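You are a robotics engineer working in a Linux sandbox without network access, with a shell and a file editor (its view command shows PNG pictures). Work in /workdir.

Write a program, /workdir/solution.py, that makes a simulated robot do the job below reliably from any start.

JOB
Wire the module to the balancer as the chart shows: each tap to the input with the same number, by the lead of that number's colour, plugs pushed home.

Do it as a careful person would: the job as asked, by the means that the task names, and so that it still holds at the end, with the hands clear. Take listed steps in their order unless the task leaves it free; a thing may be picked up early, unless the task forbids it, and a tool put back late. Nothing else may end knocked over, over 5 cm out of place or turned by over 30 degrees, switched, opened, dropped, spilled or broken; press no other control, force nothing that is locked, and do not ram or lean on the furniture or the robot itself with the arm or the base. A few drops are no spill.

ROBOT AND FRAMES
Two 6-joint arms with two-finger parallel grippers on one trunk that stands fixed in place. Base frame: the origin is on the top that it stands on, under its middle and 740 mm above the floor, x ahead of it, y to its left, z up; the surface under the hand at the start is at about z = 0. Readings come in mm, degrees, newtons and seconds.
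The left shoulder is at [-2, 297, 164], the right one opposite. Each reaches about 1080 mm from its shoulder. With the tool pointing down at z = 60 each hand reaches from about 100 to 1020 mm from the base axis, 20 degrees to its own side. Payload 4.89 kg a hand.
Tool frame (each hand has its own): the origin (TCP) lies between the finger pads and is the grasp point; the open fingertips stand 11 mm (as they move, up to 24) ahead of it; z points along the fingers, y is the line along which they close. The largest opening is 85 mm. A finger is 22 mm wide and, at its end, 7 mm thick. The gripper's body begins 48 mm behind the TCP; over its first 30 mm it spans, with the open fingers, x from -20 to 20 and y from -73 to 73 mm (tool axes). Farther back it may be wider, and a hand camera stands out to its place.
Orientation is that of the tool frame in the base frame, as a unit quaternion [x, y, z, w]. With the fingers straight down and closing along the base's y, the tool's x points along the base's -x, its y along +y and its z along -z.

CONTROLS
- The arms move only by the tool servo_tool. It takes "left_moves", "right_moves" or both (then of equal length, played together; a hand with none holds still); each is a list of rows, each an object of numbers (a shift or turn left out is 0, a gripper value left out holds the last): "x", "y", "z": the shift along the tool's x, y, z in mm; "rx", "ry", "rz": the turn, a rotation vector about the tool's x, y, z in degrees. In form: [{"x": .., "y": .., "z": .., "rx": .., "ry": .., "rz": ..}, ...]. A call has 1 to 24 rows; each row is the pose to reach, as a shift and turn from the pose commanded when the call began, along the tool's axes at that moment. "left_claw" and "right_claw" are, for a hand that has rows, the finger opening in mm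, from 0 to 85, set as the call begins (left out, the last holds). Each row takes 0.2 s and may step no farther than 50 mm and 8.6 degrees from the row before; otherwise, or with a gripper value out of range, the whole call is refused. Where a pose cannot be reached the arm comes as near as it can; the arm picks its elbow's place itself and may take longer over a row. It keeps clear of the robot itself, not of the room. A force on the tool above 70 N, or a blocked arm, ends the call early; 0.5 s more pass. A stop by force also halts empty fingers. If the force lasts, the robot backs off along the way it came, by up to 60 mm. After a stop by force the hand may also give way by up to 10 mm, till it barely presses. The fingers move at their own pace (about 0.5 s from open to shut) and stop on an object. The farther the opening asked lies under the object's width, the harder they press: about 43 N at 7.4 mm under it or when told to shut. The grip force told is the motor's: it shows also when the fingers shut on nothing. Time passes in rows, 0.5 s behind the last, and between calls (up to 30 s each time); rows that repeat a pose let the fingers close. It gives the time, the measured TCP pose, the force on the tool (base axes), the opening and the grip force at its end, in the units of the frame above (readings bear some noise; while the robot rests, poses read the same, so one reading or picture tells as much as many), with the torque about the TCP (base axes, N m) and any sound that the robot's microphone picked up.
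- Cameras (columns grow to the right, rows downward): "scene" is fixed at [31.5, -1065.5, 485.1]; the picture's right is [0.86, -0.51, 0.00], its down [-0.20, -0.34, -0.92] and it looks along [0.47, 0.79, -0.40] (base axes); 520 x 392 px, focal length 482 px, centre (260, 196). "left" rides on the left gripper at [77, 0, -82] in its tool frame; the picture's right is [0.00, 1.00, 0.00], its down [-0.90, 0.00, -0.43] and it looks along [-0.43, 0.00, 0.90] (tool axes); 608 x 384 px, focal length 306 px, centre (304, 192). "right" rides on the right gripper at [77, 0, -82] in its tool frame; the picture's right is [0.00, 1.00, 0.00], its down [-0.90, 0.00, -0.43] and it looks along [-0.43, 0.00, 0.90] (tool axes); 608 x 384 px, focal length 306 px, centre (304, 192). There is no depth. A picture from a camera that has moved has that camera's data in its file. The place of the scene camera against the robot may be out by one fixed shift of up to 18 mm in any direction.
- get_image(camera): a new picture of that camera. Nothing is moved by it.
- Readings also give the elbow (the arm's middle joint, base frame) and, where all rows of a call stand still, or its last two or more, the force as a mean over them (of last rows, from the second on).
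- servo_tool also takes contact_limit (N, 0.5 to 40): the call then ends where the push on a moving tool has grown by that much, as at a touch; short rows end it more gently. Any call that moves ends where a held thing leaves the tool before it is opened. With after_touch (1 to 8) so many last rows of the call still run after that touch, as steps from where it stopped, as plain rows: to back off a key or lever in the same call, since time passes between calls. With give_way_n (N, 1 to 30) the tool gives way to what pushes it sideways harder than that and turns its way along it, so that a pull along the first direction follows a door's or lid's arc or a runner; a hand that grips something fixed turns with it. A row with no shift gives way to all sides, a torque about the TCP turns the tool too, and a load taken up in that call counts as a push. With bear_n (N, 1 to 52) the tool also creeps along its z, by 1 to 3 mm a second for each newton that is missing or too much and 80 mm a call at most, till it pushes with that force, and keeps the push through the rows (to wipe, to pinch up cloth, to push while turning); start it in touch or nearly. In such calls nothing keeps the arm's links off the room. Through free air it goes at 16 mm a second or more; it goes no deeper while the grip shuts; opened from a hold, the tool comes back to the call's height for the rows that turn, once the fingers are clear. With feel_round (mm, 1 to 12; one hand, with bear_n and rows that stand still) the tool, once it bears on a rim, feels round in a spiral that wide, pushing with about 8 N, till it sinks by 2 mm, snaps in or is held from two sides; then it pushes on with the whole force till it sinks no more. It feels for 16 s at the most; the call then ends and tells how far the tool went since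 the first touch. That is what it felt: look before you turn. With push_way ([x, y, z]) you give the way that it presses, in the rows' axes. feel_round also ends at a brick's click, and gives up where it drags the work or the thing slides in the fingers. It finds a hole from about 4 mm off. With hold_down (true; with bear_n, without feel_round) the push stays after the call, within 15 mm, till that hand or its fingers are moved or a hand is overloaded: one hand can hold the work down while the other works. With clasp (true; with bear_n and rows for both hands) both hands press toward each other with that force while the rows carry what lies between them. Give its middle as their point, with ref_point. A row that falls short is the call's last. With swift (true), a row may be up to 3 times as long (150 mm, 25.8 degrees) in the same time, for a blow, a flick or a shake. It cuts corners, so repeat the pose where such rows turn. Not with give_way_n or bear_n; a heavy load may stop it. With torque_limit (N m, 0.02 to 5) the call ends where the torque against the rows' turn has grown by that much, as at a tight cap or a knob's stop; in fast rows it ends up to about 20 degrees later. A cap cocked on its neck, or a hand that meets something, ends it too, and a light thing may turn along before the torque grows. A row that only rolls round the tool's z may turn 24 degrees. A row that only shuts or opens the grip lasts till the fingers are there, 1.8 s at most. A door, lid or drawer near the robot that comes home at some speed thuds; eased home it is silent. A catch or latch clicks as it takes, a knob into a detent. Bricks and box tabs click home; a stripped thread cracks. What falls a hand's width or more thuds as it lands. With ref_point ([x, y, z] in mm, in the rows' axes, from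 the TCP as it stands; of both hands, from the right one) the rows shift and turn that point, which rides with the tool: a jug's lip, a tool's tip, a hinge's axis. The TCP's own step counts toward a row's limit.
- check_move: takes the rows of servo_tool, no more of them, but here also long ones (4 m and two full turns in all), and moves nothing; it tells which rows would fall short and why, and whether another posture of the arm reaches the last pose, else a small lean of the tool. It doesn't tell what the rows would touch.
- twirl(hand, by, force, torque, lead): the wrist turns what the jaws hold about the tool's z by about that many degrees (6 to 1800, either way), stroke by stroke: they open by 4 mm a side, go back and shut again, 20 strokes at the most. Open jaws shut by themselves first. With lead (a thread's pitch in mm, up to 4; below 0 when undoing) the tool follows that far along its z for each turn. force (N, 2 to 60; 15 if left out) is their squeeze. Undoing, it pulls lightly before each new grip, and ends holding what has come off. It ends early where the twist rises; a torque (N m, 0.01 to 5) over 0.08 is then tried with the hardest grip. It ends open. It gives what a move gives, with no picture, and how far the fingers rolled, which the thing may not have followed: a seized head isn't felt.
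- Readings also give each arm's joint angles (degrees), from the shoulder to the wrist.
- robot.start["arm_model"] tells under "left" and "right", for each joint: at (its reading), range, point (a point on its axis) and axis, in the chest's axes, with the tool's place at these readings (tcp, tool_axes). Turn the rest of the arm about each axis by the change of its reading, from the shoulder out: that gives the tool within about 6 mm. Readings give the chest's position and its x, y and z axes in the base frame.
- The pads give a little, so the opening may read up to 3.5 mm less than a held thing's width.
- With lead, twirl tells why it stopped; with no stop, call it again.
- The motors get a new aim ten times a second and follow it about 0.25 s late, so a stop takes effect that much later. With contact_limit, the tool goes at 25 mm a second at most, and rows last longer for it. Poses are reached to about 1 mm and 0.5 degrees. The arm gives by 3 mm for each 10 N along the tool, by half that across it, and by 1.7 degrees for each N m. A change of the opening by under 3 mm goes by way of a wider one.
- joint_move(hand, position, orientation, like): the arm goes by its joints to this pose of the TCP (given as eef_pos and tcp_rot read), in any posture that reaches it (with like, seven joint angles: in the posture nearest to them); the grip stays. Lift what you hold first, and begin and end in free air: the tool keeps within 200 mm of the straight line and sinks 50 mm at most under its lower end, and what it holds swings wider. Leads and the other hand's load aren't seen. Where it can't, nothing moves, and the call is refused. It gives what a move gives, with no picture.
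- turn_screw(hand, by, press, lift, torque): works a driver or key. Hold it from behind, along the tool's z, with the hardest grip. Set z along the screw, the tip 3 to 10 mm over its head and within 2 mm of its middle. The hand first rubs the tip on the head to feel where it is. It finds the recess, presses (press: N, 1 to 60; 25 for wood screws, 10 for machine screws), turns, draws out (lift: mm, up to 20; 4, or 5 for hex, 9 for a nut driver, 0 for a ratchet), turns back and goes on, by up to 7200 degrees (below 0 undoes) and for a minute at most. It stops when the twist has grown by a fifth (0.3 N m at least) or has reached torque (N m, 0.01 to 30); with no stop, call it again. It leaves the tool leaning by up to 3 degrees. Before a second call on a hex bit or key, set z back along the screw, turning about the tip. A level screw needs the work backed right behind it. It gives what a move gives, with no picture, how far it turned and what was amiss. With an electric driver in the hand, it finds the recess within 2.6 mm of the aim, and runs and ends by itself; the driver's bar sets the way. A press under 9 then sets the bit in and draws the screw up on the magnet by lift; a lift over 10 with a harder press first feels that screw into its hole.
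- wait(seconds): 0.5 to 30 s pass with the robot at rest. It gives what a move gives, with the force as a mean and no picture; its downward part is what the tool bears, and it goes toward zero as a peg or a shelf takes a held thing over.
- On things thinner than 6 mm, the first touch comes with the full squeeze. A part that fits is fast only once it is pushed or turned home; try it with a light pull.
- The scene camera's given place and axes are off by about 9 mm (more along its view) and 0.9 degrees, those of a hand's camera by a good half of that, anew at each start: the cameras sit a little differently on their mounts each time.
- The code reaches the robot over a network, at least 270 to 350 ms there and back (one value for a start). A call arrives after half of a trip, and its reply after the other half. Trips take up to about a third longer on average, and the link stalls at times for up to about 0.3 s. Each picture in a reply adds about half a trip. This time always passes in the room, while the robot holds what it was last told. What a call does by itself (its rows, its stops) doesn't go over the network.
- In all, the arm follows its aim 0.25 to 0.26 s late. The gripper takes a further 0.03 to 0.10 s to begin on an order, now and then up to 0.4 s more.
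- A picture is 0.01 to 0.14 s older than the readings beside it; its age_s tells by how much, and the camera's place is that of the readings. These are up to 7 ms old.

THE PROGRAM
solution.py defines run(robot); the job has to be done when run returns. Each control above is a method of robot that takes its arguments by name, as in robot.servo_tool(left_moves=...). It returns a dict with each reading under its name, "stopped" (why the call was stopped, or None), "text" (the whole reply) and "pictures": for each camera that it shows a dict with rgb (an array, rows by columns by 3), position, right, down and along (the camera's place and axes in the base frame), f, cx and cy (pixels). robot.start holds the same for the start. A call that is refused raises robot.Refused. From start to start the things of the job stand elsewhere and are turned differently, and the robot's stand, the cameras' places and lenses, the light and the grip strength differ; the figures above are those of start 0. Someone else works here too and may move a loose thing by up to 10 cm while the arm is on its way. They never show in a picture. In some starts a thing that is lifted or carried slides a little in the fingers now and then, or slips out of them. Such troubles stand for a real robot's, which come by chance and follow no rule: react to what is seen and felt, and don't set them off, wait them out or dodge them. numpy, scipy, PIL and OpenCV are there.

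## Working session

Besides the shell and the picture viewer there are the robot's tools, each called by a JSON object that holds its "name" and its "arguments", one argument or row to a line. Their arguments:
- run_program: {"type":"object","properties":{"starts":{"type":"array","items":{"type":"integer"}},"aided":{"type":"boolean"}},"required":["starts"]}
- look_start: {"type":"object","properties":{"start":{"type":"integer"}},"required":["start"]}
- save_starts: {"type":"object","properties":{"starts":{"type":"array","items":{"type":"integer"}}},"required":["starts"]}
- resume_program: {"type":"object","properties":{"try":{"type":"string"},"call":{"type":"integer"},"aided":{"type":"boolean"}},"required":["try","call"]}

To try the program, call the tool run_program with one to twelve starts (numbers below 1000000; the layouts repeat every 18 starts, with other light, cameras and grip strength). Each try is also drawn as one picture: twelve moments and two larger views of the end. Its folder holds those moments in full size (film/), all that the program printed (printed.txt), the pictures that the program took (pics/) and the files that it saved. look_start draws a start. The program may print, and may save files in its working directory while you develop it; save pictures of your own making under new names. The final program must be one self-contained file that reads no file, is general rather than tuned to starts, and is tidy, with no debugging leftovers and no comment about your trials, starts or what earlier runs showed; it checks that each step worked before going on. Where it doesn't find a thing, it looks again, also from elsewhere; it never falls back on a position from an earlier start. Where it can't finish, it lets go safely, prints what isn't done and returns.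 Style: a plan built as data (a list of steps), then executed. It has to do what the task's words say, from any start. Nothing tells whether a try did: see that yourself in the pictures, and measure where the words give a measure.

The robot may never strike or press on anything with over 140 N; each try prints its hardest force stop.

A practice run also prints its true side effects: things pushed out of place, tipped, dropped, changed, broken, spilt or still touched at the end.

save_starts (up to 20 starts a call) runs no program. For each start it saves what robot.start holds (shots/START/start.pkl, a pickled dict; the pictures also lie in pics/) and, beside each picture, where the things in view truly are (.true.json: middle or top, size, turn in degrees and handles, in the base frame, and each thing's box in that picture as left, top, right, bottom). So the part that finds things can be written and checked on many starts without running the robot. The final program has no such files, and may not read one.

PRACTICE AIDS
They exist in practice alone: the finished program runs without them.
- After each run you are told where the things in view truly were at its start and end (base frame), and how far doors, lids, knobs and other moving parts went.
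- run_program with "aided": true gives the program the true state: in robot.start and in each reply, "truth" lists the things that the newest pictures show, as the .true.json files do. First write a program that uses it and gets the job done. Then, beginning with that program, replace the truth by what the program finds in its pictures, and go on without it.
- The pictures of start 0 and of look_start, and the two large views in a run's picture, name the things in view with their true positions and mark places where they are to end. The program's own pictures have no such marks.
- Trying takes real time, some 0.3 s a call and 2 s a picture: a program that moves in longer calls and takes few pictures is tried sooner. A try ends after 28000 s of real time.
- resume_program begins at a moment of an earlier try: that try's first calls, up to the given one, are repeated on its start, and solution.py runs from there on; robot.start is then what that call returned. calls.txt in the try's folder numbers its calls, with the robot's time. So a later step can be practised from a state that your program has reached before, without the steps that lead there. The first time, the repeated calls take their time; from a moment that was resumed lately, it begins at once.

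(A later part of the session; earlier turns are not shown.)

{"name": "run_program", "arguments": {
  "starts": [54,55,56,57,59,61,64,65,67,69,71],
  "aided": true
}}

```text
start 54: the program ran to its end; ended at 2393 s after 1140 calls; force stops 0; side effects: none; picture: runs/034_start54/film.png
truly, at the start (base frame, mm): black lead middle [334.0, 79.0, 18.0]; black plug middle [503.0, 103.0, 31.0], turned 148.0 degrees; black plug middle [214.0, 115.0, 7.0], turned -129.0 degrees; brown lead middle [420.0, 208.0, 4.0]; brown plug middle [539.0, 188.0, 9.0], turned -52.0 degrees; brown plug middle [284.0, 283.0, 7.0], turned -123.0 degrees; red lead middle [399.0, 62.0, 18.0]; red plug middle [532.0, 24.0, 14.0], turned 133.0 degrees; red plug middle [260.0, 17.0, 31.0], turned 90.0 degrees; orange lead middle [432.0, 62.0, 18.0]; orange plug middle [531.0, 49.0, 8.0], turned -34.0 degrees; orange plug middle [260.0, 59.0, 31.0], turned 90.0 degrees; yellow lead middle [348.0, -516.0, 15.0]; yellow plug middle [480.0, -459.0, 31.0], turned 90.0 degrees; yellow plug middle [204.0, -484.0, 8.0], turned -16.0 degrees; green lead middle [520.0, -397.0, 21.0]
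truly, at the end (base frame, mm): black lead middle [387.0, -75.0, 79.0]; black plug middle [275.0, -91.0, 62.0], turned -36.0 degrees; black plug middle [455.0, -50.0, 107.0], turned -146.0 degrees; brown lead middle [357.0, -64.0, 54.0]; brown plug middle [275.0, -122.0, 62.0], turned -34.0 degrees; brown plug middle [453.0, -81.0, 107.0], turned -144.0 degrees; red lead middle [337.0, -102.0, 72.0]; red plug middle [275.0, -153.0, 62.0], turned -39.0 degrees; red plug middle [451.0, -112.0, 107.0], turned -146.0 degrees; orange lead middle [328.0, -141.0, 79.0]; orange plug middle [275.0, -184.0, 62.0], turned -36.0 degrees; orange plug middle [449.0, -143.0, 107.0], turned -145.0 degrees; yellow lead middle [374.0, -246.0, 67.0]; yellow plug middle [275.0, -215.0, 62.0], turned -145.0 degrees; yellow plug middle [448.0, -174.0, 107.0], turned -38.0 degrees; green lead middle [354.0, -290.0, 75.0]
All eight leads are wired.

start 55: the program ran to its end; ended at 3035 s after 1474 calls; force stops 0; side effects: none; picture: runs/034_start55/film.png
truly, at the start (base frame, mm): black lead middle [288.0, 301.0, 16.0]; black plug middle [430.0, 251.0, 31.0], turned 90.0 degrees; black plug middle [164.0, 235.0, 7.0], turned 8.0 degrees; brown lead middle [287.0, 331.0, 15.0]; brown plug middle [430.0, 293.0, 31.0], turned 90.0 degrees; brown plug middle [150.0, 283.0, 8.0], turned 55.0 degrees; red lead middle [269.0, 188.0, 10.0]; red plug middle [356.0, 199.0, 7.0], turned 41.0 degrees; red plug middle [151.0, 150.0, 7.0], turned -149.0 degrees; orange lead middle [298.0, 238.0, 12.0]; orange plug middle [430.0, 209.0, 31.0], turned 90.0 degrees; orange plug middle [185.0, 183.0, 31.0], turned 57.0 degrees; yellow lead middle [377.0, -319.0,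 19.0]; yellow plug middle [501.0, -306.0, 7.0], turned 117.0 degrees; yellow plug middle [210.0, -309.0, 31.0], turned 90.0 degrees; green lead middle [318.0, -304.0, 11.0]
truly, at the end (base frame, mm): black lead middle [348.0, 61.0, 87.0]; black plug middle [225.0, 59.0, 62.0], turned -35.0 degrees; black plug middle [417.0, 12.0, 107.0], turned -139.0 degrees; brown lead middle [331.0, 60.0, 51.0]; brown plug middle [416.0, -19.0, 107.0], turned 67.0 degrees; brown plug middle [225.0, 28.0, 62.0], turned 144.0 degrees; red lead middle [339.0, -10.0, 75.0]; red plug middle [415.0, -50.0, 107.0], turned 35.0 degrees; red plug middle [225.0, -4.0, 62.0], turned 144.0 degrees; orange lead middle [337.0, 30.0, 81.0]; orange plug middle [414.0, -81.0, 107.0], turned 33.0 degrees; orange plug middle [225.0, -35.0, 62.0], turned 145.0 degrees; yellow lead middle [295.0, -142.0, 74.0]; yellow plug middle [225.0, -66.0, 62.0], turned -128.0 degrees; yellow plug middle [413.0, -112.0, 107.0], turned -37.0 degrees; green lead middle [310.0, -199.0, 86.0]
All eight leads are wired.

start 56: the program ran to its end; ended at 3201 s after 1460 calls; force stops 0; side effects: none; picture: runs/034_start56/film.png
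truly, at the start (base frame, mm): black lead middle [402.0, 141.0, 15.0]; black plug middle [530.0, 90.0, 7.0], turned 61.0 degrees; black plug middle [236.0, 93.0, 31.0], turned 129.0 degrees; brown lead middle [255.0, 162.0, 5.0]; brown plug middle [373.0, 85.0, 10.0], turned 92.0 degrees; brown plug middle [103.0, 160.0, 7.0], turned -22.0 degrees; red lead middle [407.0, 64.0, 13.0]; red plug middle [538.0, -7.0, 8.0], turned 161.0 degrees; red plug middle [303.0, 39.0, 7.0], turned 160.0 degrees; orange lead middle [314.0, 104.0, 19.0]; orange plug middle [480.0, 59.0, 31.0], turned 90.0 degrees; orange plug middle [215.0, 50.0, 12.0], turned -87.0 degrees; yellow lead middle [413.0, -466.0, 24.0]; yellow plug middle [543.0, -459.0, 7.0], turned 5.0 degrees; yellow plug middle [229.0, -480.0, 11.0], turned -5.0 degrees; green lead middle [275.0, -349.0, 42.0]
truly, at the end (base frame, mm): black lead middle [328.0, -98.0, 73.0]; black plug middle [301.0, -33.0, 23.0], turned -131.0 degrees; black plug middle [442.0, -98.0, 107.0], turned -137.0 degrees; brown lead middle [368.0, -81.0, 69.0]; brown plug middle [445.0, -129.0, 107.0], turned 41.0 degrees; red lead middle [349.0, -92.0, 86.0]; red plug middle [447.0, -160.0, 107.0], turned 57.0 degrees; red plug middle [275.0, -153.0, 62.0], turned 146.0 degrees; orange lead middle [351.0, -116.0, 81.0]; orange plug middle [450.0, -191.0, 107.0], turned 37.0 degrees; orange plug middle [275.0, -185.0, 62.0], turned 144.0 degrees; yellow lead middle [309.0, -345.0, 67.0]; yellow plug middle [275.0, -215.0, 63.0], turned -144.0 degrees; yellow plug middle [230.0, -480.0, 11.0], turned 79.0 degrees; green lead middle [337.0, -269.0, 87.0]; green plug middle [275.0, -246.0, 63.0], turned -69.0 degrees
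dev time limit

start 57: the program ran to its end; ended at 3201 s after 1525 calls; force stops 1, the hardest at 70 N; side effects: none; picture: runs/034_start57/film.png
truly, at the start (base frame, mm): black lead middle [445.0, 333.0, 22.0]; black plug middle [564.0, 306.0, 7.0], turned -160.0 degrees; brown lead middle [403.0, 402.0, 8.0]; brown plug middle [485.0, 419.0, 8.0], turned 7.0 degrees; red lead middle [424.0, 182.0, 4.0]; red plug middle [487.0, 172.0, 10.0], turned -26.0 degrees; red plug middle [343.0, 79.0, 7.0], turned 68.0 degrees; orange lead middle [401.0, 321.0, 15.0]; orange plug middle [545.0, 285.0, 7.0], turned -176.0 degrees; orange plug middle [260.0, 259.0, 31.0], turned 89.0 degrees; yellow lead middle [406.0, -255.0, 21.0]; yellow plug middle [531.0, -272.0, 7.0], turned -167.0 degrees; yellow plug middle [223.0, -257.0, 14.0], turned -60.0 degrees; green lead middle [377.0, -212.0, 21.0]; green plug middle [541.0, -188.0, 8.0], turned -133.0 degrees; green plug middle [248.0, -153.0, 8.0], turned -3.0 degrees
truly, at the end (base frame, mm): black lead middle [361.0, 181.0, 45.0]; black plug middle [275.0, 109.0, 62.0], turned -34.0 degrees; brown lead middle [387.0, 141.0, 62.0]; brown plug middle [458.0, 77.0, 107.0], turned 37.0 degrees; brown plug middle [275.0, 78.0, 62.0], turned 144.0 degrees; red lead middle [377.0, 126.0, 70.0]; red plug middle [458.0, 46.0, 107.0], turned 35.0 degrees; orange lead middle [359.0, 13.0, 60.0]; orange plug middle [458.0, 15.0, 107.0], turned -144.0 degrees; yellow lead middle [342.0, -244.0, 20.0]; yellow plug middle [355.0, -222.0, 7.0], turned -39.0 degrees; yellow plug middle [225.0, -273.0, 19.0], turned 97.0 degrees; green lead middle [344.0, -102.0, 79.0]; green plug middle [459.0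, -47.0, 107.0], turned 144.0 degrees; blue lead middle [358.0, -130.0, 48.0]; blue plug middle [275.0, -77.0, 62.0], turned 145.0 degrees
dev time limit

start 59: the program ran to its end; ended at 3201 s after 1590 calls; force stops 0; side effects: tap lead white is still touched; picture: runs/034_start59/film.png
truly, at the start (base frame, mm): black lead middle [320.0, 410.0, 12.0]; black plug middle [430.0, 351.0, 31.0], turned 90.0 degrees; black plug middle [210.0, 351.0, 31.0], turned 90.0 degrees; brown lead middle [383.0, 424.0, 10.0]; brown plug middle [490.0, 370.0, 7.0], turned -149.0 degrees; brown plug middle [210.0, 393.0, 31.0], turned 90.0 degrees; red lead middle [367.0, 302.0, 18.0]; red plug middle [359.0, 233.0, 8.0], turned -35.0 degrees; red plug middle [263.0, 280.0, 7.0], turned 25.0 degrees; orange lead middle [370.0, 322.0, 18.0]; orange plug middle [504.0, 297.0, 7.0], turned -111.0 degrees; orange plug middle [210.0, 309.0, 31.0], turned 90.0 degrees; yellow lead middle [271.0, -248.0, 21.0]; yellow plug middle [430.0, -209.0, 31.0], turned 90.0 degrees; yellow plug middle [131.0, -208.0, 7.0], turned -20.0 degrees; green lead middle [272.0, -205.0, 20.0]
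truly, at the end (base frame, mm): black lead middle [327.0, 142.0, 43.0]; black plug middle [422.0, 138.0, 107.0], turned -147.0 degrees; brown lead middle [363.0, 171.0, 47.0]; brown plug middle [422.0, 107.0, 107.0], turned 145.0 degrees; red lead middle [307.0, 156.0, 100.0]; red plug middle [421.0, 76.0, 107.0], turned 37.0 degrees; orange lead middle [291.0, 47.0, 73.0]; orange plug middle [421.0, 45.0, 107.0], turned -139.0 degrees; yellow lead middle [291.0, -33.0, 86.0]; yellow plug middle [421.0, 14.0, 107.0], turned -36.0 degrees; green lead middle [326.0, -82.0, 75.0]; green plug middle [420.0, -17.0, 107.0], turned 142.0 degrees; blue lead middle [317.0, -85.0, 66.0]; blue plug middle [420.0, -48.0, 107.0], turned 68.0 degrees; white lead middle [273.0, -150.0, 70.0]; white plug middle [419.0, -79.0, 107.0], turned 111.0 degrees
dev time limit

start 61: the program ran to its end; ended at 2877 s after 1427 calls; force stops 0; side effects: none; picture: runs/034_start61/film.png
truly, at the start (base frame, mm): black lead middle [290.0, 293.0, 19.0]; black plug middle [480.0, 301.0, 31.0], turned 90.0 degrees; brown lead middle [357.0, 418.0, 8.0]; brown plug middle [480.0, 343.0, 31.0], turned 90.0 degrees; red lead middle [257.0, 110.0, 3.0]; red plug middle [386.0, 71.0, 8.0], turned -168.0 degrees; orange lead middle [278.0, 232.0, 11.0]; orange plug middle [381.0, 202.0, 7.0], turned -113.0 degrees; orange plug middle [171.0, 224.0, 8.0], turned -56.0 degrees; yellow lead middle [370.0, -318.0, 12.0]; yellow plug middle [480.0, -259.0, 31.0], turned 90.0 degrees; yellow plug middle [260.0, -259.0, 31.0], turned 90.0 degrees; green lead middle [388.0, -151.0, 9.0]; green plug middle [515.0, -166.0, 7.0], turned -115.0 degrees; green plug middle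 [245.0, -168.0, 7.0], turned -156.0 degrees; blue lead middle [440.0, -380.0, 6.0]
truly, at the end (base frame, mm): black lead middle [392.0, 113.0, 60.0]; black plug middle [275.0, 108.0, 62.0], turned -49.0 degrees; black plug middle [465.0, 108.0, 107.0], turned -150.0 degrees; brown lead middle [399.0, 130.0, 62.0]; brown plug middle [275.0, 77.0, 62.0], turned -35.0 degrees; brown plug middle [465.0, 77.0, 107.0], turned -142.0 degrees; red lead middle [377.0, 85.0, 82.0]; red plug middle [465.0, 46.0, 107.0], turned 105.0 degrees; red plug middle [275.0, 46.0, 62.0], turned 146.0 degrees; orange lead middle [356.0, 91.0, 116.0]; orange plug middle [465.0, 15.0, 107.0], turned 46.0 degrees; orange plug middle [275.0, 15.0, 62.0], turned 145.0 degrees; yellow lead middle [384.0, -61.0, 50.0]; yellow plug middle [275.0, -15.0, 62.0], turned -146.0 degrees; yellow plug middle [465.0, -16.0, 107.0], turned -70.0 degrees; green lead middle [381.0, -62.0, 58.0]
All eight leads are wired.

start 64: the program ran to its end; ended at 3201 s after 1520 calls; force stops 0; side effects: none; picture: runs/034_start64/film.png
truly, at the start (base frame, mm): black lead middle [307.0, 293.0, 17.0]; black plug middle [480.0, 251.0, 31.0], turned 90.0 degrees; black plug middle [207.0, 272.0, 7.0], turned 8.0 degrees; brown lead middle [335.0, 355.0, 8.0]; brown plug middle [480.0, 293.0, 31.0], turned 90.0 degrees; brown plug middle [174.0, 324.0, 7.0], turned 31.0 degrees; red lead middle [295.0, 122.0, 13.0]; red plug middle [392.0, 122.0, 7.0], turned -76.0 degrees; red plug middle [174.0, 77.0, 8.0], turned -16.0 degrees; orange lead middle [330.0, 215.0, 14.0]; orange plug middle [480.0, 209.0, 31.0], turned 90.0 degrees; orange plug middle [211.0, 197.0, 8.0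], turned -81.0 degrees; yellow lead middle [329.0, -323.0, 17.0]; yellow plug middle [480.0, -309.0, 31.0], turned 90.0 degrees; yellow plug middle [217.0, -283.0, 8.0], turned 60.0 degrees; green lead middle [290.0, -238.0, 15.0]
truly, at the end (base frame, mm): black lead middle [378.0, 69.0, 54.0]; black plug middle [275.0, 58.0, 62.0], turned -35.0 degrees; black plug middle [462.0, 53.0, 107.0], turned -157.0 degrees; brown lead middle [380.0, 56.0, 57.0]; brown plug middle [275.0, 27.0, 62.0], turned -35.0 degrees; brown plug middle [455.0, 23.0, 107.0], turned -159.0 degrees; red lead middle [344.0, 11.0, 88.0]; red plug middle [448.0, -7.0, 107.0], turned 26.0 degrees; red plug middle [275.0, -4.0, 62.0], turned 145.0 degrees; orange lead middle [382.0, 82.0, 30.0]; orange plug middle [275.0, -35.0, 62.0], turned -36.0 degrees; orange plug middle [384.0, 177.0, 7.0], turned -161.0 degrees; yellow lead middle [367.0, -141.0, 79.0]; yellow plug middle [275.0, -65.0, 62.0], turned -147.0 degrees; yellow plug middle [434.0, -68.0, 107.0], turned -46.0 degrees; green lead middle [352.0, -126.0, 75.0]
dev time limit

start 65: the program ran to its end; ended at 3203 s after 1579 calls; force stops 0; side effects: tap lead red b is still touched; picture: runs/034_start65/film.png
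truly, at the start (base frame, mm): black lead middle [328.0, 351.0, 19.0]; black plug middle [480.0, 301.0, 31.0], turned 90.0 degrees; black plug middle [236.0, 304.0, 31.0], turned -118.0 degrees; brown lead middle [368.0, 382.0, 11.0]; brown plug middle [531.0, 303.0, 8.0], turned -158.0 degrees; red lead middle [356.0, 226.0, 8.0]; red plug middle [375.0, 155.0, 7.0], turned -167.0 degrees; red plug middle [321.0, 173.0, 7.0], turned -2.0 degrees; orange lead middle [343.0, 249.0, 17.0]; orange plug middle [504.0, 254.0, 31.0], turned 94.0 degrees; orange plug middle [237.0, 234.0, 31.0], turned -19.0 degrees; yellow lead middle [302.0, -283.0, 22.0]; yellow plug middle [480.0, -259.0, 31.0], turned 90.0 degrees; yellow plug middle [199.0, -285.0, 7.0], turned -9.0 degrees; green lead middle [274.0, -51.0, 36.0]; green plug middle [344.0, -49.0, 7.0], turned 176.0 degrees
truly, at the end (base frame, mm): black lead middle [397.0, 164.0, 62.0]; black plug middle [275.0, 110.0, 72.0], turned -70.0 degrees; black plug middle [444.0, 126.0, 107.0], turned -144.0 degrees; brown lead middle [368.0, 115.0, 53.0]; brown plug middle [275.0, 77.0, 62.0], turned -36.0 degrees; brown plug middle [444.0, 95.0, 107.0], turned -143.0 degrees; red lead middle [361.0, 135.0, 57.0]; red plug middle [361.0, 200.0, 7.0], turned 20.0 degrees; red plug middle [284.0, 47.0, 86.0], turned 145.0 degrees; orange lead middle [330.0, 88.0, 85.0]; orange plug middle [275.0, 15.0, 62.0], turned -35.0 degrees; orange plug middle [443.0, 33.0, 107.0], turned -148.0 degrees; yellow lead middle [401.0, -41.0, 99.0]; yellow plug middle [275.0, -15.0, 62.0], turned -146.0 degrees; yellow plug middle [443.0, 2.0, 107.0], turned 144.0 degrees; green lead middle [343.0, -75.0, 84.0]
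dev time limit

start 67: the program ran to its end; ended at 3200 s after 1479 calls; force stops 0; side effects: none; picture: runs/034_start67/film.png
truly, at the start (base frame, mm): black lead middle [426.0, 313.0, 18.0]; black plug middle [547.0, 286.0, 7.0], turned -98.0 degrees; black plug middle [260.0, 301.0, 31.0], turned 90.0 degrees; brown lead middle [417.0, 423.0, 4.0]; brown plug middle [572.0, 387.0, 7.0], turned 139.0 degrees; red lead middle [437.0, 268.0, 13.0]; red plug middle [540.0, 191.0, 7.0], turned 89.0 degrees; red plug middle [336.0, 198.0, 7.0], turned 13.0 degrees; orange lead middle [398.0, 323.0, 15.0]; orange plug middle [523.0, 260.0, 14.0], turned 2.0 degrees; orange plug middle [260.0, 259.0, 31.0], turned 90.0 degrees; yellow lead middle [474.0, -250.0, 14.0]; yellow plug middle [613.0, -328.0, 7.0], turned -132.0 degrees; yellow plug middle [339.0, -197.0, 12.0], turned 78.0 degrees; green lead middle [364.0, -210.0, 10.0]; green plug middle [451.0, -164.0, 8.0], turned -38.0 degrees
truly, at the end (base frame, mm): black lead middle [334.0, 113.0, 70.0]; black plug middle [275.0, 108.0, 62.0], turned -20.0 degrees; black plug middle [414.0, 163.0, 107.0], turned -136.0 degrees; brown lead middle [344.0, 201.0, 59.0]; brown plug middle [272.0, 172.0, 7.0], turned 26.0 degrees; brown plug middle [417.0, 132.0, 107.0], turned -140.0 degrees; red lead middle [374.0, 179.0, 58.0]; red plug middle [523.0, 246.0, 10.0], turned -148.0 degrees; red plug middle [275.0, 46.0, 62.0], turned 145.0 degrees; orange lead middle [338.0, 125.0, 88.0]; orange plug middle [275.0, 15.0, 62.0], turned -36.0 degrees; orange plug middle [423.0, 71.0, 107.0], turned -137.0 degrees; yellow lead middle [365.0, -63.0, 82.0]; yellow plug middle [426.0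, 40.0, 107.0], turned 114.0 degrees; yellow plug middle [275.0, -15.0, 62.0], turned 32.0 degrees; green lead middle [363.0, -88.0, 68.0]
dev time limit

start 69: the program ran to its end; ended at 3201 s after 1492 calls; force stops 1, the hardest at 162 N; side effects: none; picture: runs/034_start69/film.png
truly, at the start (base frame, mm): black lead middle [224.0, 165.0, 13.0]; black plug middle [396.0, 229.0, 7.0], turned -170.0 degrees; black plug middle [125.0, 109.0, 9.0], turned -113.0 degrees; brown lead middle [326.0, 370.0, 15.0]; brown plug middle [496.0, 406.0, 7.0], turned -52.0 degrees; brown plug middle [212.0, 352.0, 8.0], turned -11.0 degrees; red lead middle [369.0, 238.0, 15.0]; red plug middle [492.0, 180.0, 19.0], turned 39.0 degrees; red plug middle [223.0, 221.0, 16.0], turned -88.0 degrees; orange lead middle [359.0, 261.0, 23.0]; orange plug middle [507.0, 248.0, 30.0], turned -76.0 degrees; orange plug middle [196.0, 244.0, 7.0], turned 76.0 degrees; yellow lead middle [294.0, -254.0, 22.0]; yellow plug middle [480.0, -259.0, 31.0], turned 90.0 degrees; yellow plug middle [169.0, -256.0, 7.0], turned -41.0 degrees; green lead middle [310.0, -224.0, 15.0]
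truly, at the end (base frame, mm): black lead middle [375.0, 166.0, 70.0]; black plug middle [445.0, 129.0, 107.0], turned 35.0 degrees; black plug middle [275.0, 109.0, 62.0], turned 131.0 degrees; brown lead middle [367.0, 108.0, 60.0]; brown plug middle [275.0, 78.0, 62.0], turned 36.0 degrees; brown plug middle [444.0, 98.0, 107.0], turned -149.0 degrees; red lead middle [354.0, 177.0, 83.0]; red plug middle [443.0, 67.0, 107.0], turned 9.0 degrees; orange lead middle [359.0, 49.0, 91.0]; orange plug middle [275.0, 16.0, 62.0], turned -33.0 degrees; orange plug middle [442.0, 36.0, 107.0], turned 16.0 degrees; yellow lead middle [381.0, -70.0, 85.0]; yellow plug middle [275.0, -15.0, 62.0], turned -145.0 degrees; yellow plug middle [441.0, 5.0, 107.0], turned -38.0 degrees; green lead middle [371.0, -110.0, 54.0]; green plug middle [440.0, -26.0, 107.0], turned 141.0 degrees
dev time limit

start 71: the program ran to its end; ended at 3201 s after 1531 calls; force stops 1, the hardest at 70 N; side effects: none; picture: runs/034_start71/film.png
truly, at the start (base frame, mm): black lead middle [356.0, 278.0, 15.0]; black plug middle [496.0, 241.0, 8.0], turned -139.0 degrees; brown lead middle [366.0, 370.0, 16.0]; brown plug middle [460.0, 376.0, 7.0], turned -25.0 degrees; red lead middle [441.0, 205.0, 14.0]; red plug middle [576.0, 232.0, 7.0], turned 82.0 degrees; red plug middle [359.0, 147.0, 8.0], turned -63.0 degrees; orange lead middle [400.0, 190.0, 21.0]; orange plug middle [517.0, 206.0, 8.0], turned -15.0 degrees; yellow lead middle [376.0, -309.0, 17.0]; yellow plug middle [523.0, -259.0, 7.0], turned 151.0 degrees; yellow plug middle [210.0, -309.0, 31.0], turned 90.0 degrees; green lead middle [411.0, -191.0, 15.0]; green plug middle [511.0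, -180.0, 7.0], turned 155.0 degrees; green plug middle [286.0, -168.0, 7.0], turned -95.0 degrees; blue lead middle [355.0, -432.0, 15.0]
truly, at the end (base frame, mm): black lead middle [272.0, 29.0, 74.0]; black plug middle [225.0, 59.0, 62.0], turned -33.0 degrees; black plug middle [385.0, 34.0, 107.0], turned -126.0 degrees; brown lead middle [271.0, -4.0, 73.0]; brown plug middle [225.0, 28.0, 66.0], turned 111.0 degrees; brown plug middle [388.0, 3.0, 107.0], turned -141.0 degrees; red lead middle [284.0, 48.0, 98.0]; red plug middle [225.0, -3.0, 69.0], turned 53.0 degrees; red plug middle [391.0, -28.0, 107.0], turned -134.0 degrees; orange lead middle [304.0, -2.0, 97.0]; orange plug middle [395.0, -59.0, 107.0], turned 58.0 degrees; orange plug middle [225.0, -35.0, 65.0], turned -111.0 degrees; yellow lead middle [315.0, -150.0, 55.0]; yellow plug middle [225.0, -66.0, 62.0], turned -129.0 degrees; yellow plug middle [398.0, -90.0, 107.0], turned -31.0 degrees; green lead middle [284.0, -129.0, 74.0]
dev time limit
```

```bash
cd /workdir; cat lg.py; for s in 54 55 56 57 59 61 64 65 67 69 71; do echo "== $s"; grep -E "PRINT|HIGH|MISSING" runs/034_start$s/log.txt | cut -c1-130; done
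```

```text
import sys,re,glob
f=glob.glob(f'/workdir/runs/*{sys.argv[1]}/log.txt')[0]; a,b=(int(sys.argv[2]),int(sys.argv[3])) if len(sys.argv)>3 else (0,1e9)
last=""
for l in open(f):
    m=re.match(r'(\d+)#',l)
    if not m or not a<=int(m[1])<=b or 'TROUBLE in connect' in l and '-c' not in sys.argv and last==l.split(' : ')[-1]: continue
    last=l.split(' : ')[-1]
    l=re.sub(r'\s+',' ',l).replace('[ ','[').replace(' ]',']').replace('Socket(box=','').replace('number=','').replace('stopped in row','row').replace(' (left hand)','').replace(' (right hand)','').replace('TROUBLE in','!!').replace('tip moved','tip').replace('true-est','te').replace('anchor None','').replace("'",'')
    l=re.sub(r'(?<![\d.])(-?\d{2,})\.\d*',r'\1',l)
    print(l[:200])
== 54
418#208 PRINT wire lead 2: the fingers shut to 0.0 mm
916#433 PRINT wire lead 4: the fingers shut to 0.0 mm
1506#719 PRINT wire lead 7: the fingers shut to 0.0 mm
2392#1140 PRINT All eight leads are wired.
== 55
362#179 PRINT wire lead 2: the fingers shut to 0.0 mm
592#295 PRINT wire lead 3: the fingers met something on the way in
632#316 PRINT wire lead 3: the fingers shut to 0.0 mm
1524#740 PRINT wire lead 7: the fingers met something on the way in
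1726#833 PRINT wire lead 7: the fingers shut to 0.2 mm
1957#945 PRINT wire lead 6: the fingers shut to 0.1 mm
1990#963 PRINT wire lead 6: the fingers shut to 16.1 mm
2143#1039 PRINT wire lead 6: the fingers shut to 18.9 mm
2178#1060 PRINT wire lead 6: the fingers shut to 16.3 mm
3035#1474 PRINT All eight leads are wired.
== 56
150#82 PRINT wire lead 1: the fingers shut to 0.2 mm
178#100 PRINT wire lead 1: the fingers shut to 0.0 mm
207#119 PRINT wire lead 1: the fingers shut to 0.1 mm
222#130 PRINT wire lead 1: its plug cannot be taken where it lies
592#253 PRINT wire lead 1: the fingers shut to 0.1 mm
680#286 PRINT wire lead 1: the fingers shut to 0.0 mm
906#390 PRINT wire lead 1: the plug does not go in
1074#464 PRINT wire lead 1: the plug does not go in
1637#722 PRINT wire lead 4: the right hand was stopped on its way
2459#1099 PRINT wire lead 6: the plug slipped in the right hand
2848#1274 PRINT wire lead 5: the plug does not come up
2883#1295 PRINT wire lead 5: the plug does not come up
2936#1320 PRINT wire lead 5: the right hand was stopped on its way
2969#1340 PRINT wire lead 5: the right hand was stopped on its way
3156#1433 PRINT wire lead 5: the right hand finds no clear way
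3181#1447 PRINT wire lead 5: the right hand finds no clear way
3201#1460 PRINT dev time limit
== 57
496#235 PRINT wire lead 3: the fingers shut to 0.0 mm
638#305 PRINT wire lead 3: the left hand was stopped on its way
694#329 PRINT wire lead 3: the fingers shut to 0.0 mm
734#349 PRINT wire lead 3: the fingers shut to 0.0 mm
754#360 PRINT wire lead 3: its plug cannot be taken where it lies
1803#835 PRINT wire lead 7: the plug slipped in the right hand
1840#855 PRINT wire lead 7: the plug slipped in the right hand
2465#1157 PRINT wire lead 5: the fingers shut to 22.3 mm
2697#1266 PRINT wire lead 5: the fingers shut to 0.0 mm
2742#1286 PRINT wire lead 5: the fingers shut to 0.2 mm
2790#1308 PRINT wire lead 5: the plug slipped in the right hand
2829#1330 PRINT wire lead 5: the fingers shut to 0.1 mm
2848#1341 PRINT wire lead 5: its plug cannot be taken where it lies
2871#1353 PRINT wire lead 5: its plug cannot be taken where it lies
2919#1374 PRINT wire lead 5: the fingers shut to 0.1 mm
3111#1476 PRINT wire lead 5: the right hand was stopped on its way
3152#1498 PRINT wire lead 5: the plug does not come up
3179#1516 PRINT wire lead 5: its plug cannot be taken where it lies
3201#1525 PRINT dev time limit
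== 59
1331#630 PRINT wire lead 8: the fingers met something on the way in
1615#774 PRINT wire lead 7: the plug slipped in the left hand
2348#1128 press Socket(box='balancer', number=4) 2.89 HIGH
2501#1216 PRINT wire lead 8: the plug does not come up
2550#1246 PRINT wire lead 8: the plug does not come up
2602#1276 PRINT wire lead 8: the plug does not come up
2628#1294 PRINT wire lead 8: its plug cannot be taken where it lies
2680#1320 PRINT wire lead 8: the plug does not come up
2728#1346 PRINT wire lead 8: the right hand was stopped on its way
2776#1371 PRINT wire lead 8: the plug does not come up
2803#1389 PRINT wire lead 8: its plug cannot be taken where it lies
3074#1522 press Socket(box='balancer', number=4) 2.09 HIGH
3201#1590 PRINT dev time limit
== 61
414#210 PRINT wire lead 2: the fingers met something on the way in
456#233 PRINT wire lead 2: the fingers met something on the way in
703#347 PRINT wire lead 3: the fingers shut to 0.0 mm
2129#1062 PRINT wire lead 6: the fingers met something on the way in
2490#1224 PRINT wire lead 5: the plug does not go in
2877#1427 PRINT All eight leads are wired.
== 64
1204#544 PRINT wire lead 8: the plug does not go in
1308#594 PRINT wire lead 8: the left hand finds no clear way
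1339#612 PRINT wire lead 8: the fingers met something on the way in
1434#657 PRINT wire lead 8: the fingers shut to 0.2 mm
1665#768 PRINT wire lead 8: the right hand was stopped on its way
1707#790 PRINT wire lead 8: the right hand was stopped on its way
1752#816 PRINT wire lead 8: the fingers shut to 0.0 mm
1779#831 PRINT wire lead 8: the fingers met something on the way in
1820#854 PRINT wire lead 7: the fingers shut to 0.3 mm
1903#899 PRINT wire lead 7: the fingers shut to 0.1 mm
2520#1188 PRINT wire lead 6: the right hand was stopped on its way
3108#1474 press Socket(box='module', number=3) 1.2 HIGH
3198#1519 PRINT wire lead 4: the right hand was stopped on its way
3201#1520 PRINT dev time limit
== 65
465#220 PRINT wire lead 3: the fingers shut to 0.0 mm
497#242 PRINT wire lead 3: the fingers shut to 0.0 mm
529#261 PRINT wire lead 3: the fingers shut to 0.2 mm
545#272 PRINT wire lead 3: its plug cannot be taken where it lies
642#314 PRINT wire lead 3: the fingers shut to 0.0 mm
684#333 PRINT wire lead 3: the fingers shut to 0.0 mm
713#351 PRINT wire lead 3: the fingers shut to 0.0 mm
728#362 PRINT wire lead 3: its plug cannot be taken where it lies
2200#1052 PRINT wire lead 3: the fingers shut to 0.3 mm
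2236#1071 PRINT wire lead 3: the fingers shut to 0.0 mm
2270#1089 PRINT wire lead 3: the fingers shut to 0.1 mm
2286#1100 PRINT wire lead 3: its plug cannot be taken where it lies
2318#1119 PRINT wire lead 3: the fingers shut to 0.1 mm
2356#1140 PRINT wire lead 3: the fingers shut to 0.0 mm
2394#1160 PRINT wire lead 3: the fingers shut to 0.0 mm
2411#1171 PRINT wire lead 3: its plug cannot be taken where it lies
2502#1217 PRINT wire lead 3: the fingers shut to 0.0 mm
2540#1238 PRINT wire lead 3: the fingers shut to 0.0 mm
2575#1257 PRINT wire lead 3: the fingers shut to 0.0 mm
2592#1268 PRINT wire lead 3: its plug cannot be taken where it lies
2630#1287 PRINT wire lead 3: the fingers shut to 0.0 mm
2673#1310 PRINT wire lead 3: the fingers shut to 0.0 mm
2712#1331 PRINT wire lead 3: the fingers shut to 0.1 mm
2732#1343 PRINT wire lead 3: its plug cannot be taken where it lies
2821#1386 PRINT wire lead 3: the fingers shut to 0.0 mm
2857#1405 PRINT wire lead 3: the fingers shut to 0.0 mm
2948#1446 PRINT wire lead 3: the plug slipped in the left hand
2989#1468 PRINT wire lead 3: the left hand was stopped on its way
3029#1492 PRINT wire lead 3: the fingers shut to 0.0 mm
3062#1512 PRINT wire lead 3: the fingers shut to 0.1 mm
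3202#1579 PRINT dev time limit
== 67
892#403 PRINT wire lead 3: the fingers met something on the way in
948#427 PRINT wire lead 3: the left hand was stopped on its way
1122#503 PRINT wire lead 3: the plug is not seen in the hand
1156#524 PRINT wire lead 3: the fingers met something on the way in
2103#956 PRINT wire lead 6: the fingers shut to 0.1 mm
2253#1026 PRINT wire lead 6: the right hand was stopped on its way
2288#1048 PRINT wire lead 6: the fingers shut to 1.9 mm
2320#1069 PRINT wire lead 6: the fingers shut to 0.1 mm
2354#1090 PRINT wire lead 6: the fingers shut to 0.0 mm
2373#1103 PRINT wire lead 6: its plug cannot be taken where it lies
2692#1235 PRINT wire lead 5: the fingers shut to 0.2 mm
2936#1359 PRINT wire lead 5: the fingers shut to 0.0 mm
3084#1417 press Socket(box='balancer', number=1) -11.35 MISSING
3134#1443 press Socket(box='balancer', number=7) -10.55 MISSING
3161#1458 press Socket(box='module', number=2) -11.15 MISSING
3200#1479 PRINT dev time limit
== 69
192#102 PRINT wire lead 1: the plug slipped in the left hand
267#150 PRINT wire lead 1: its plug cannot be taken where it lies
392#206 PRINT wire lead 1: its plug cannot be taken where it lies
648#292 PRINT wire lead 1: the plug slipped in the right hand
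3161#1474 PRINT wire lead 3: the fingers met something on the way in
3200#1492 PRINT dev time limit
== 71
164#90 PRINT wire lead 1: the plug slipped in the right hand
913#438 PRINT wire lead 3: the fingers met something on the way in
1736#831 PRINT wire lead 4: the fingers shut to 0.0 mm
2451#1160 PRINT wire lead 6: the plug slipped in the left hand
2647#1255 PRINT wire lead 6: the fingers met something on the way in
3013#1425 press Socket(box='balancer', number=1) 2.76 HIGH
3048#1446 press Socket(box='balancer', number=2) 4.54 HIGH
3081#1465 press Socket(box='balancer', number=3) 1.64 HIGH
3201#1531 PRINT dev time limit
```

```bash
cd /workdir; grep -n -i -E "force|hard" runs/034_start69/log.txt | grep -v LIMIT | head; grep -n -i -E "force" runs/034_start57/log.txt | grep -v LIMIT | head -5;  grep -n -i -E "force" runs/034_start71/log.txt | grep -v LIMIT | head -5; cat runs/034_start69/printed.txt | tail -5
```

```text
24:192#102    . l [269.4 129.4  88.7] F [7.9, -4.2, -3.9] w 0.3 heard: pop stopped in row 4 (left hand): the force on the tool passed its limit at 162 N (the readings are from after the stop)
534:2982#1407    . r [ 276.5 -107.7  113.9] F [0.5, -0.1, 4.2] w 0.0 stopped in row 10 (right hand): the force on the tool passed its limit at 70 N (the readings are from after the stop)
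551:3073#1460    . l [224.  -27.1 113.3] F [0.2, -0.5, 3.8] w 0.0 stopped in row 10 (left hand): the force on the tool passed its limit at 70 N (the readings are from after the stop)
dev time limit
```

```bash
cd /workdir; grep -h " light " runs/034_start*/log.txt | awk '{print $3, $4}' | sort -n | awk '{w=int($1*2)/2; s=int($2/3)*3; c[w" "s]++} END{for(k in c) print k, c[k]}' | sort -n; grep -h "  shut " runs/034_start*/log.txt | awk '{print $4, int($5)}' | sort | uniq -c
```

```text
13 0 2
13.5 0 47
14 0 88
14.5 0 41
14.5 3 3
14.5 6 1
15 0 3
15 3 9
15 6 1
15.5 3 10
16.5 6 1
25.5 33 1
      1 ends 22
     46 lead 0
      6 pin 0
      1 pin 1
      2 sides 16
      1 sides 18
      2 top 14
     15 top 15
      1 top 16
      1 top 25
```

```bash
cd /workdir; python3 lg.py 034_start69 60 700; grep -E "^(9[5-9]|10[0-4]) " runs/034_start69/calls.txt | cut -c1-400 | head -20; head -c 600 runs/034_start69/calls.txt
```

```text
70#46 lift 
72#47 hand_over 
80#48 receive [368 239 140] 
84#51 held black pin [19, 20] q 0.64 tip [0.9 0.8 1.3] deg 32 te [2.2 -0.2 -0.1] 
87#53 held black pin [19, 20, 21] q 0.54 tip [-0.3 -0. 0.4] deg 0.69 te [2. -0.1 0.3] 
96#59 light 14 0.2 
100#62 insert balancer, 0) 
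125#69 held black top [22, 23] q 0.26 tip [0.4 -0.1 0.4] deg 0.53 te [0.4 0.8 -0.7] 
137#72 . r [285 107 105] F [-0.3, 0.2, 0.9] w 13 row 6: LIMIT 
138#73 gauge True 0.36 
146#78 . r [274 108 87] F [0.3, 0.0, 0.9] w 12 heard: snap row 8: LIMIT 
146#78 pushed 0.0 snap 1 F 0.9 boot 74 winding -109 view 
148#80 locate ===== black [module] stuck None pinched False 
156#85 study [234 155 7.] 
172#93 fit black [26, 27, 28] [229 161 8.4] q 0.75 lead 0.04 pin z -0.09 boot z 0.1 root 41 te [1.1 0.3 0.4] 
172#93 connect 
172#93 seize lead left merit -10 open 19 slant 0.0 wound -91 -26 anchor [273 108 71] 
190#101 lift 
192#102 . l [269 129 88] F [7.9, -4.2, -3.9] w 0.3 heard: pop row 4: the force on the tool passed its limit at 162 N (the readings are from after the stop) 
192#102 !! lift : the plug slipped in the left hand 
192#102 PRINT wire lead 1: the plug slipped in the left hand 
192#102 give_up 
195#104 locate ===== black [module] stuck None pinched False 
200#108 study [439 247 19] 
210#115 fit black [31, 32, 33] [432 247 17] q 0.59 lead 0.02 pin z -0.32 boot z -0.59 root 31 te [3.7 2. -2.2] 
214#117 fit black [31, 32, 33, 34] [434 251 8.9] q 0.47 lead 0.03 pin z -0.01 boot z -0.13 root 25 te [1.9 5. 1.2] 
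218#119 fit black [31, 32, 33, 34, 35] [434 251 9.4] q 0.37 lead 0.02 pin z -0.04 boot z -0.11 root 25 te [0.9 4. 2.] 
218#119 study [443 272 7.] 
227#125 fit black [36, 37, 38] [415 266 9.] q 0.33 lead 0.07 pin z -0.22 boot z -0.11 root 35 te [-0.7 -8.4 2.9] 
227#125 study [615 309 7.] 
236#131 study [503 295 7.] 
254#143 study [-50 -47 7.] 
267#150 fit black [48, 49, 50] [21 -15 11] q 0.64 lead 0.07 pin z 0.25 boot z -0.27 root 267 
267#150 connect 
267#150 !! connect : its plug cannot be taken where it lies 
267#150 PRINT wire lead 1: its plug cannot be taken where it lies 
267#150 locate ===== black [module, balancer] stuck [21 -15 11] pinched False 
279#154 study [273 108 71] 
289#160 fit black [53, 54, 55] [280 76 76] q 0.04 lead 0.01 pin z 0.57 boot z 0.82 root 138 
289#160 study [392 19 7.] 
299#166 study [363 198 11] 
311#172 study [252 163 7.] 
344#187 study [-35 -46 7.] 
347#188 . l [2. -104 99] F [0.3, 0.1, -0.2] w 84 heard: thud 
362#193 . l [-64 -161 325] F [0.6, -0.3, -0.8] w 84 left hand out of reach, approached as far as the arm can: row 6 (row 6: the arm would meet the robots body; short by 40 mm and 11 degrees) 
364#194 . l [-62 -161 325] F [0.0, 0.1, -0.5] w 84 left hand out of reach, approached as far as the arm can: row 1 (row 1: the arm would meet the robots body; short by 66 mm and 2.0 degrees) 
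365#195 . l [-61 -161 325] F [0.3, 0.2, -0.7] w 84 left hand out of reach, approached as far as the arm can: row 1 (row 1: the arm would meet the robots body; short by 74 mm and 3.0 degrees) 
366#196 . l [-61 -161 325] F [0.1, -0.5, -0.2] w 84 left hand out of reach, approached as far as the arm can: row 1 (row 1: the arm would meet the robots body; short by 70 mm and 2.0 degrees) 
367#197 . l [-61 -161 325] F [0.1, -0.1, 0.8] w 84 left hand out of reach, approached as far as the arm can: row 1 (row 1: the arm would meet the robots body; short by 71 mm and 2.0 degrees) 
371#198 . l [-61 -161 325] F [0.9, 0.1, 0.3] w 84 left hand out of reach, approached as far as the arm can: row 1 (row 1: the arm would meet the robots body; short by 76 mm and 3.0 degrees) 
373#199 . l [-61 -161 325] F [0.2, 0.2, 0.2] w 84 left hand out of reach, approached as far as the arm can: row 1 (row 1: the arm would meet the robots body; short by 72 mm and 3.0 degrees) 
374#200 . l [-61 -161 325] F [0.4, -0.2, -0.5] w 84 left hand out of reach, approached as far as the arm can: row 1 (row 1: the arm would meet the robots body; short by 70 mm and 2.0 degrees) 
387#204 fit black [68, 69, 70] [-81 -10 38] q 0.46 lead 0.07 pin z 0.44 boot z 0.51 root 371 
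392#206 fit black [68, 69, 70, 71] [-58 -0.9 38] q 0.53 lead 0.06 pin z 0.76 boot z -0.02 root 366 
392#206 connect 
392#206 !! connect : its plug cannot be taken where it lies 
392#206 PRINT wire lead 1: its plug cannot be taken where it lies 
392#206 locate ===== black [module, balancer] stuck [-58 -0.9 38] pinched False 
415#211 study [289 -51 59] 
428#217 fit black [74, 75, 76] [287 -33 70] q 0.83 lead 0.11 pin z 0.44 boot z -0.56 root 150 te [1.6 -1. 0.3] 
428#217 connect 
428#217 seize pin right merit 1.39 open 17 slant 11 wound 156 -11  
440#222 lift 
442#223 tow [-58 -0.9 38] 
442#223 noway right [674 450 110] from [300 -52 133] 
442#223 noway right [674 450 110] from [300 -52 133] 
442#223 noway right [674 450 110] from [300 -52 133] 
442#223 noway right [624 450 110] from [300 -52 133] 
442#223 noway right [624 450 110] from [300 -52 133] 
442#223 noway right [624 450 110] from [300 -52 133] 
442#223 noway right [624 500 110] from [300 -52 133] 
442#223 noway right [624 500 110] from [300 -52 133] 
442#223 noway right [624 500 110] from [300 -52 133] 
442#223 noway right [674 400 110] from [300 -52 133] 
442#223 noway right [674 400 110] from [300 -52 133] 
442#223 noway right [674 400 110] from [300 -52 133] 
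442#223 noway right [674 500 110] from [300 -52 133] 
442#223 noway right [674 500 110] from [300 -52 133] 
442#223 noway right [674 500 110] from [300 -52 133] 
442#223 noway right [574 500 110] from [300 -52 133] 
442#223 noway right [574 500 110] from [300 -52 133] 
442#223 noway right [574 500 110] from [300 -52 133] 
442#223 noway right [624 400 110] from [300 -52 133] 
442#223 noway right [624 400 110] from [300 -52 133] 
442#223 noway right [624 400 110] from [300 -52 133] 
442#223 noway right [624 550 110] from [300 -52 133] 
442#223 noway right [624 550 110] from [300 -52 133] 
442#223 noway right [624 550 110] from [300 -52 133] 
442#223 noway right [724 400 110] from [300 -52 133] 
442#223 noway right [724 400 110] from [300 -52 133] 
442#223 noway right [724 400 110] from [300 -52 133] 
442#223 noway right [574 450 110] from [300 -52 133] 
442#223 noway right [574 450 110] from [300 -52 133] 
442#223 noway right [574 450 110] from [300 -52 133] 
442#223 noway right [724 450 110] from [300 -52 133] 
442#223 noway right [724 450 110] from [300 -52 133] 
442#223 noway right [724 450 110] from [300 -52 133] 
442#223 noway right [574 550 110] from [300 -52 133] 
442#223 noway right [574 550 110] from [300 -52 133] 
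442#223 noway right [574 550 110] from [300 -52 133] 
442#223 noway right [674 350 110] from [300 -52 133] 
442#223 noway right [674 350 110] from [300 -52 133] 
442#223 noway right [674 350 110] from [300 -52 133] 
442#223 noway right [674 550 110] from [300 -52 133] 
442#223 noway right [674 550 110] from [300 -52 133] 
442#223 noway right [674 550 110] from [300 -52 133] 
442#223 noway right [724 350 110] from [300 -52 133] 
442#223 noway right [724 350 110] from [300 -52 133] 
442#223 noway right [724 350 110] from [300 -52 133] 
442#223 noway right [724 500 110] from [300 -52 133] 
442#223 noway right [724 500 110] from [300 -52 133] 
442#223 noway right [724 500 110] from [300 -52 133] 
442#223 noway right [624 350 110] from [300 -52 133] 
442#223 noway right [624 350 110] from [300 -52 133] 
442#223 noway right [624 350 110] from [300 -52 133] 
442#223 noway right [574 400 110] from [300 -52 133] 
442#223 noway right [574 400 110] from [300 -52 133] 
442#223 noway right [574 400 110] from [300 -52 133] 
442#223 noway right [524 550 110] from [300 -52 133] 
442#223 noway right [524 550 110] from [300 -52 133] 
442#223 noway right [524 550 110] from [300 -52 133] 
442#223 noway right [524 500 110] from [300 -52 133] 
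442#223 noway right [524 500 110] from [300 -52 133] 
442#223 noway right [524 500 110] from [300 -52 133] 
442#223 noway right [574 600 110] from [300 -52 133] 
442#223 noway right [574 600 110] from [300 -52 133] 
442#223 noway right [574 600 110] from [300 -52 133] 
442#223 noway right [624 600 110] from [300 -52 133] 
442#223 noway right [624 600 110] from [300 -52 133] 
442#223 noway right [624 600 110] from [300 -52 133] 
442#223 noway right [674 300 110] from [300 -52 133] 
442#223 noway right [674 300 110] from [300 -52 133] 
442#223 noway right [674 300 110] from [300 -52 133] 
442#223 noway right [724 300 110] from [300 -52 133] 
442#223 noway right [724 300 110] from [300 -52 133] 
442#223 noway right [724 300 110] from [300 -52 133] 
442#223 noway right [524 450 110] from [300 -52 133] 
442#223 noway right [524 450 110] from [300 -52 133] 
442#223 noway right [524 450 110] from [300 -52 133] 
442#223 noway right [524 600 110] from [300 -52 133] 
442#223 noway right [524 600 110] from [300 -52 133] 
442#223 noway right [524 600 110] from [300 -52 133] 
442#223 noway right [724 550 110] from [300 -52 133] 
442#223 noway right [724 550 110] from [300 -52 133] 
442#223 noway right [724 550 110] from [300 -52 133] 
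442#223 noway right [674 600 110] from [300 -52 133] 
442#223 noway right [674 600 110] from [300 -52 133] 
442#223 noway right [674 600 110] from [300 -52 133] 
442#223 noway right [624 300 110] from [300 -52 133] 
442#223 noway right [624 300 110] from [300 -52 133] 
486#226 hand_over 
517#227 receive [445 241 143] 
521#230 held black pin [77, 78] q 0.51 tip [-1.1 -0.1 2.1] deg 4.69 te [0.6 -0.5 0.4] 
531#236 light 14 0.2 
535#239 insert balancer, 0) 
559#243 . r [242 -13 351] F [-0.5, -0.4, 0.8] w 22 right hand out of reach, approached as far as the arm can: row 12 (row 12: the arm would meet the robots body; short by 7.0 mm and 1.0 degrees) 
560#244 . r [211 5.5 334] F [0.5, 0.3, -1.0] w 22 right hand out of reach, approached as far as the arm can: row 1 (row 1: the arm would meet the robots body; short by 4.0 mm and 1.0 degrees) 
560#244 noway right [238 108 174] from [210 5. 334] 
568#247 held black top [79, 80] q 0.59 tip [3.6 0.5 0.2] deg 3.33 te [-0.3 -0.1 -0.5] 
574#249 . l [284 108 104] F [-0.4, -0.6, 0.4] w 12 row 6: LIMIT 
575#250 gauge True 0.13 
581#253 . l [274 108 87] F [0.0, -0.4, 0.6] w 12 heard: snap row 8: LIMIT 
581#253 pushed 0.5 snap 1 F 0.6 boot 54 winding 53 view 
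584#255 locate ===== black [module] stuck None pinched False 
589#259 study [404 295 7.] 
599#266 fit black [83, 84, 85] [401 290 6.2] q 0.85 lead 0.05 pin z 0.01 boot z -0.15 root 42 te [1.1 0.2 0.7] 
599#266 connect 
599#266 seize pin left merit 3.12 open 17 slant 0.0 wound 84 48 anchor [273 108 71] 
610#270 lift 
612#271 hand_over 
620#272 receive [442 240 139] 
623#275 held black pin [86, 87] q 0.56 tip [0.8 0.6 0.] deg 3.04 te [0.3 0.9 -0.4] 
634#282 light 15 7.6 
634#283 shut right top 15 view 88 
644#289 light 14 6.5 
648#292 !! receive : the plug slipped in the right hand 
648#292 !! hand_over : the plug slipped in the right hand 
648#292 PRINT wire lead 1: the plug slipped in the right hand 
648#292 give_up 
654#295 locate ===== black [module] stuck None pinched False 
664#301 study [440 240 7.] 
674#308 fit black [91, 92, 93] [440 237 15] q 0.76 lead 0.08 pin z -0.39 boot z 0.03 root 10 te [0.2 0.3 1.4] 
674#308 connect 
674#308 seize lead left merit -6.13 open 19 slant 0.0 wound -167 -4 anchor [273 108 71] 
685#314 lift 
687#315 put_down [402 324 3.] 
95 180.9 s servo_tool
96 183.3 s servo_tool
97 185.1 s servo_tool
98 186.2 s servo_tool
99 187.3 s servo_tool
100 189.2 s servo_tool
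101 190.5 s servo_tool
102 192.3 s servo_tool
103 193.6 s servo_tool
104 195.1 s servo_tool
1 1.5 s servo_tool
2 3.4 s servo_tool
3 3.8 s get_image
4 6.4 s servo_tool
5 6.8 s get_image
6 9.3 s servo_tool
7 9.7 s get_image
8 12.2 s servo_tool
9 12.6 s get_image
10 15.1 s servo_tool
11 15.5 s get_image
12 17.7 s servo_tool
13 18.0 s get_image
14 20.1 s servo_tool
15 20.4 s get_image
16 22.9 s servo_tool
17 23.2 s get_image
18 25.7 s servo_tool
19 26.1 s get_image
20 28.6 s servo_tool
21 29.0 s get_image
22 31.4 s servo_tool
23 31.7 s get_image
24 34.1 s servo_tool
25 34.4 s get_image
26 36.2 s servo_tool
27 36.7 s get_image
28 42.4 s servo_tool
29 42.8 s get_image
30 45.4 s servo_tool
```

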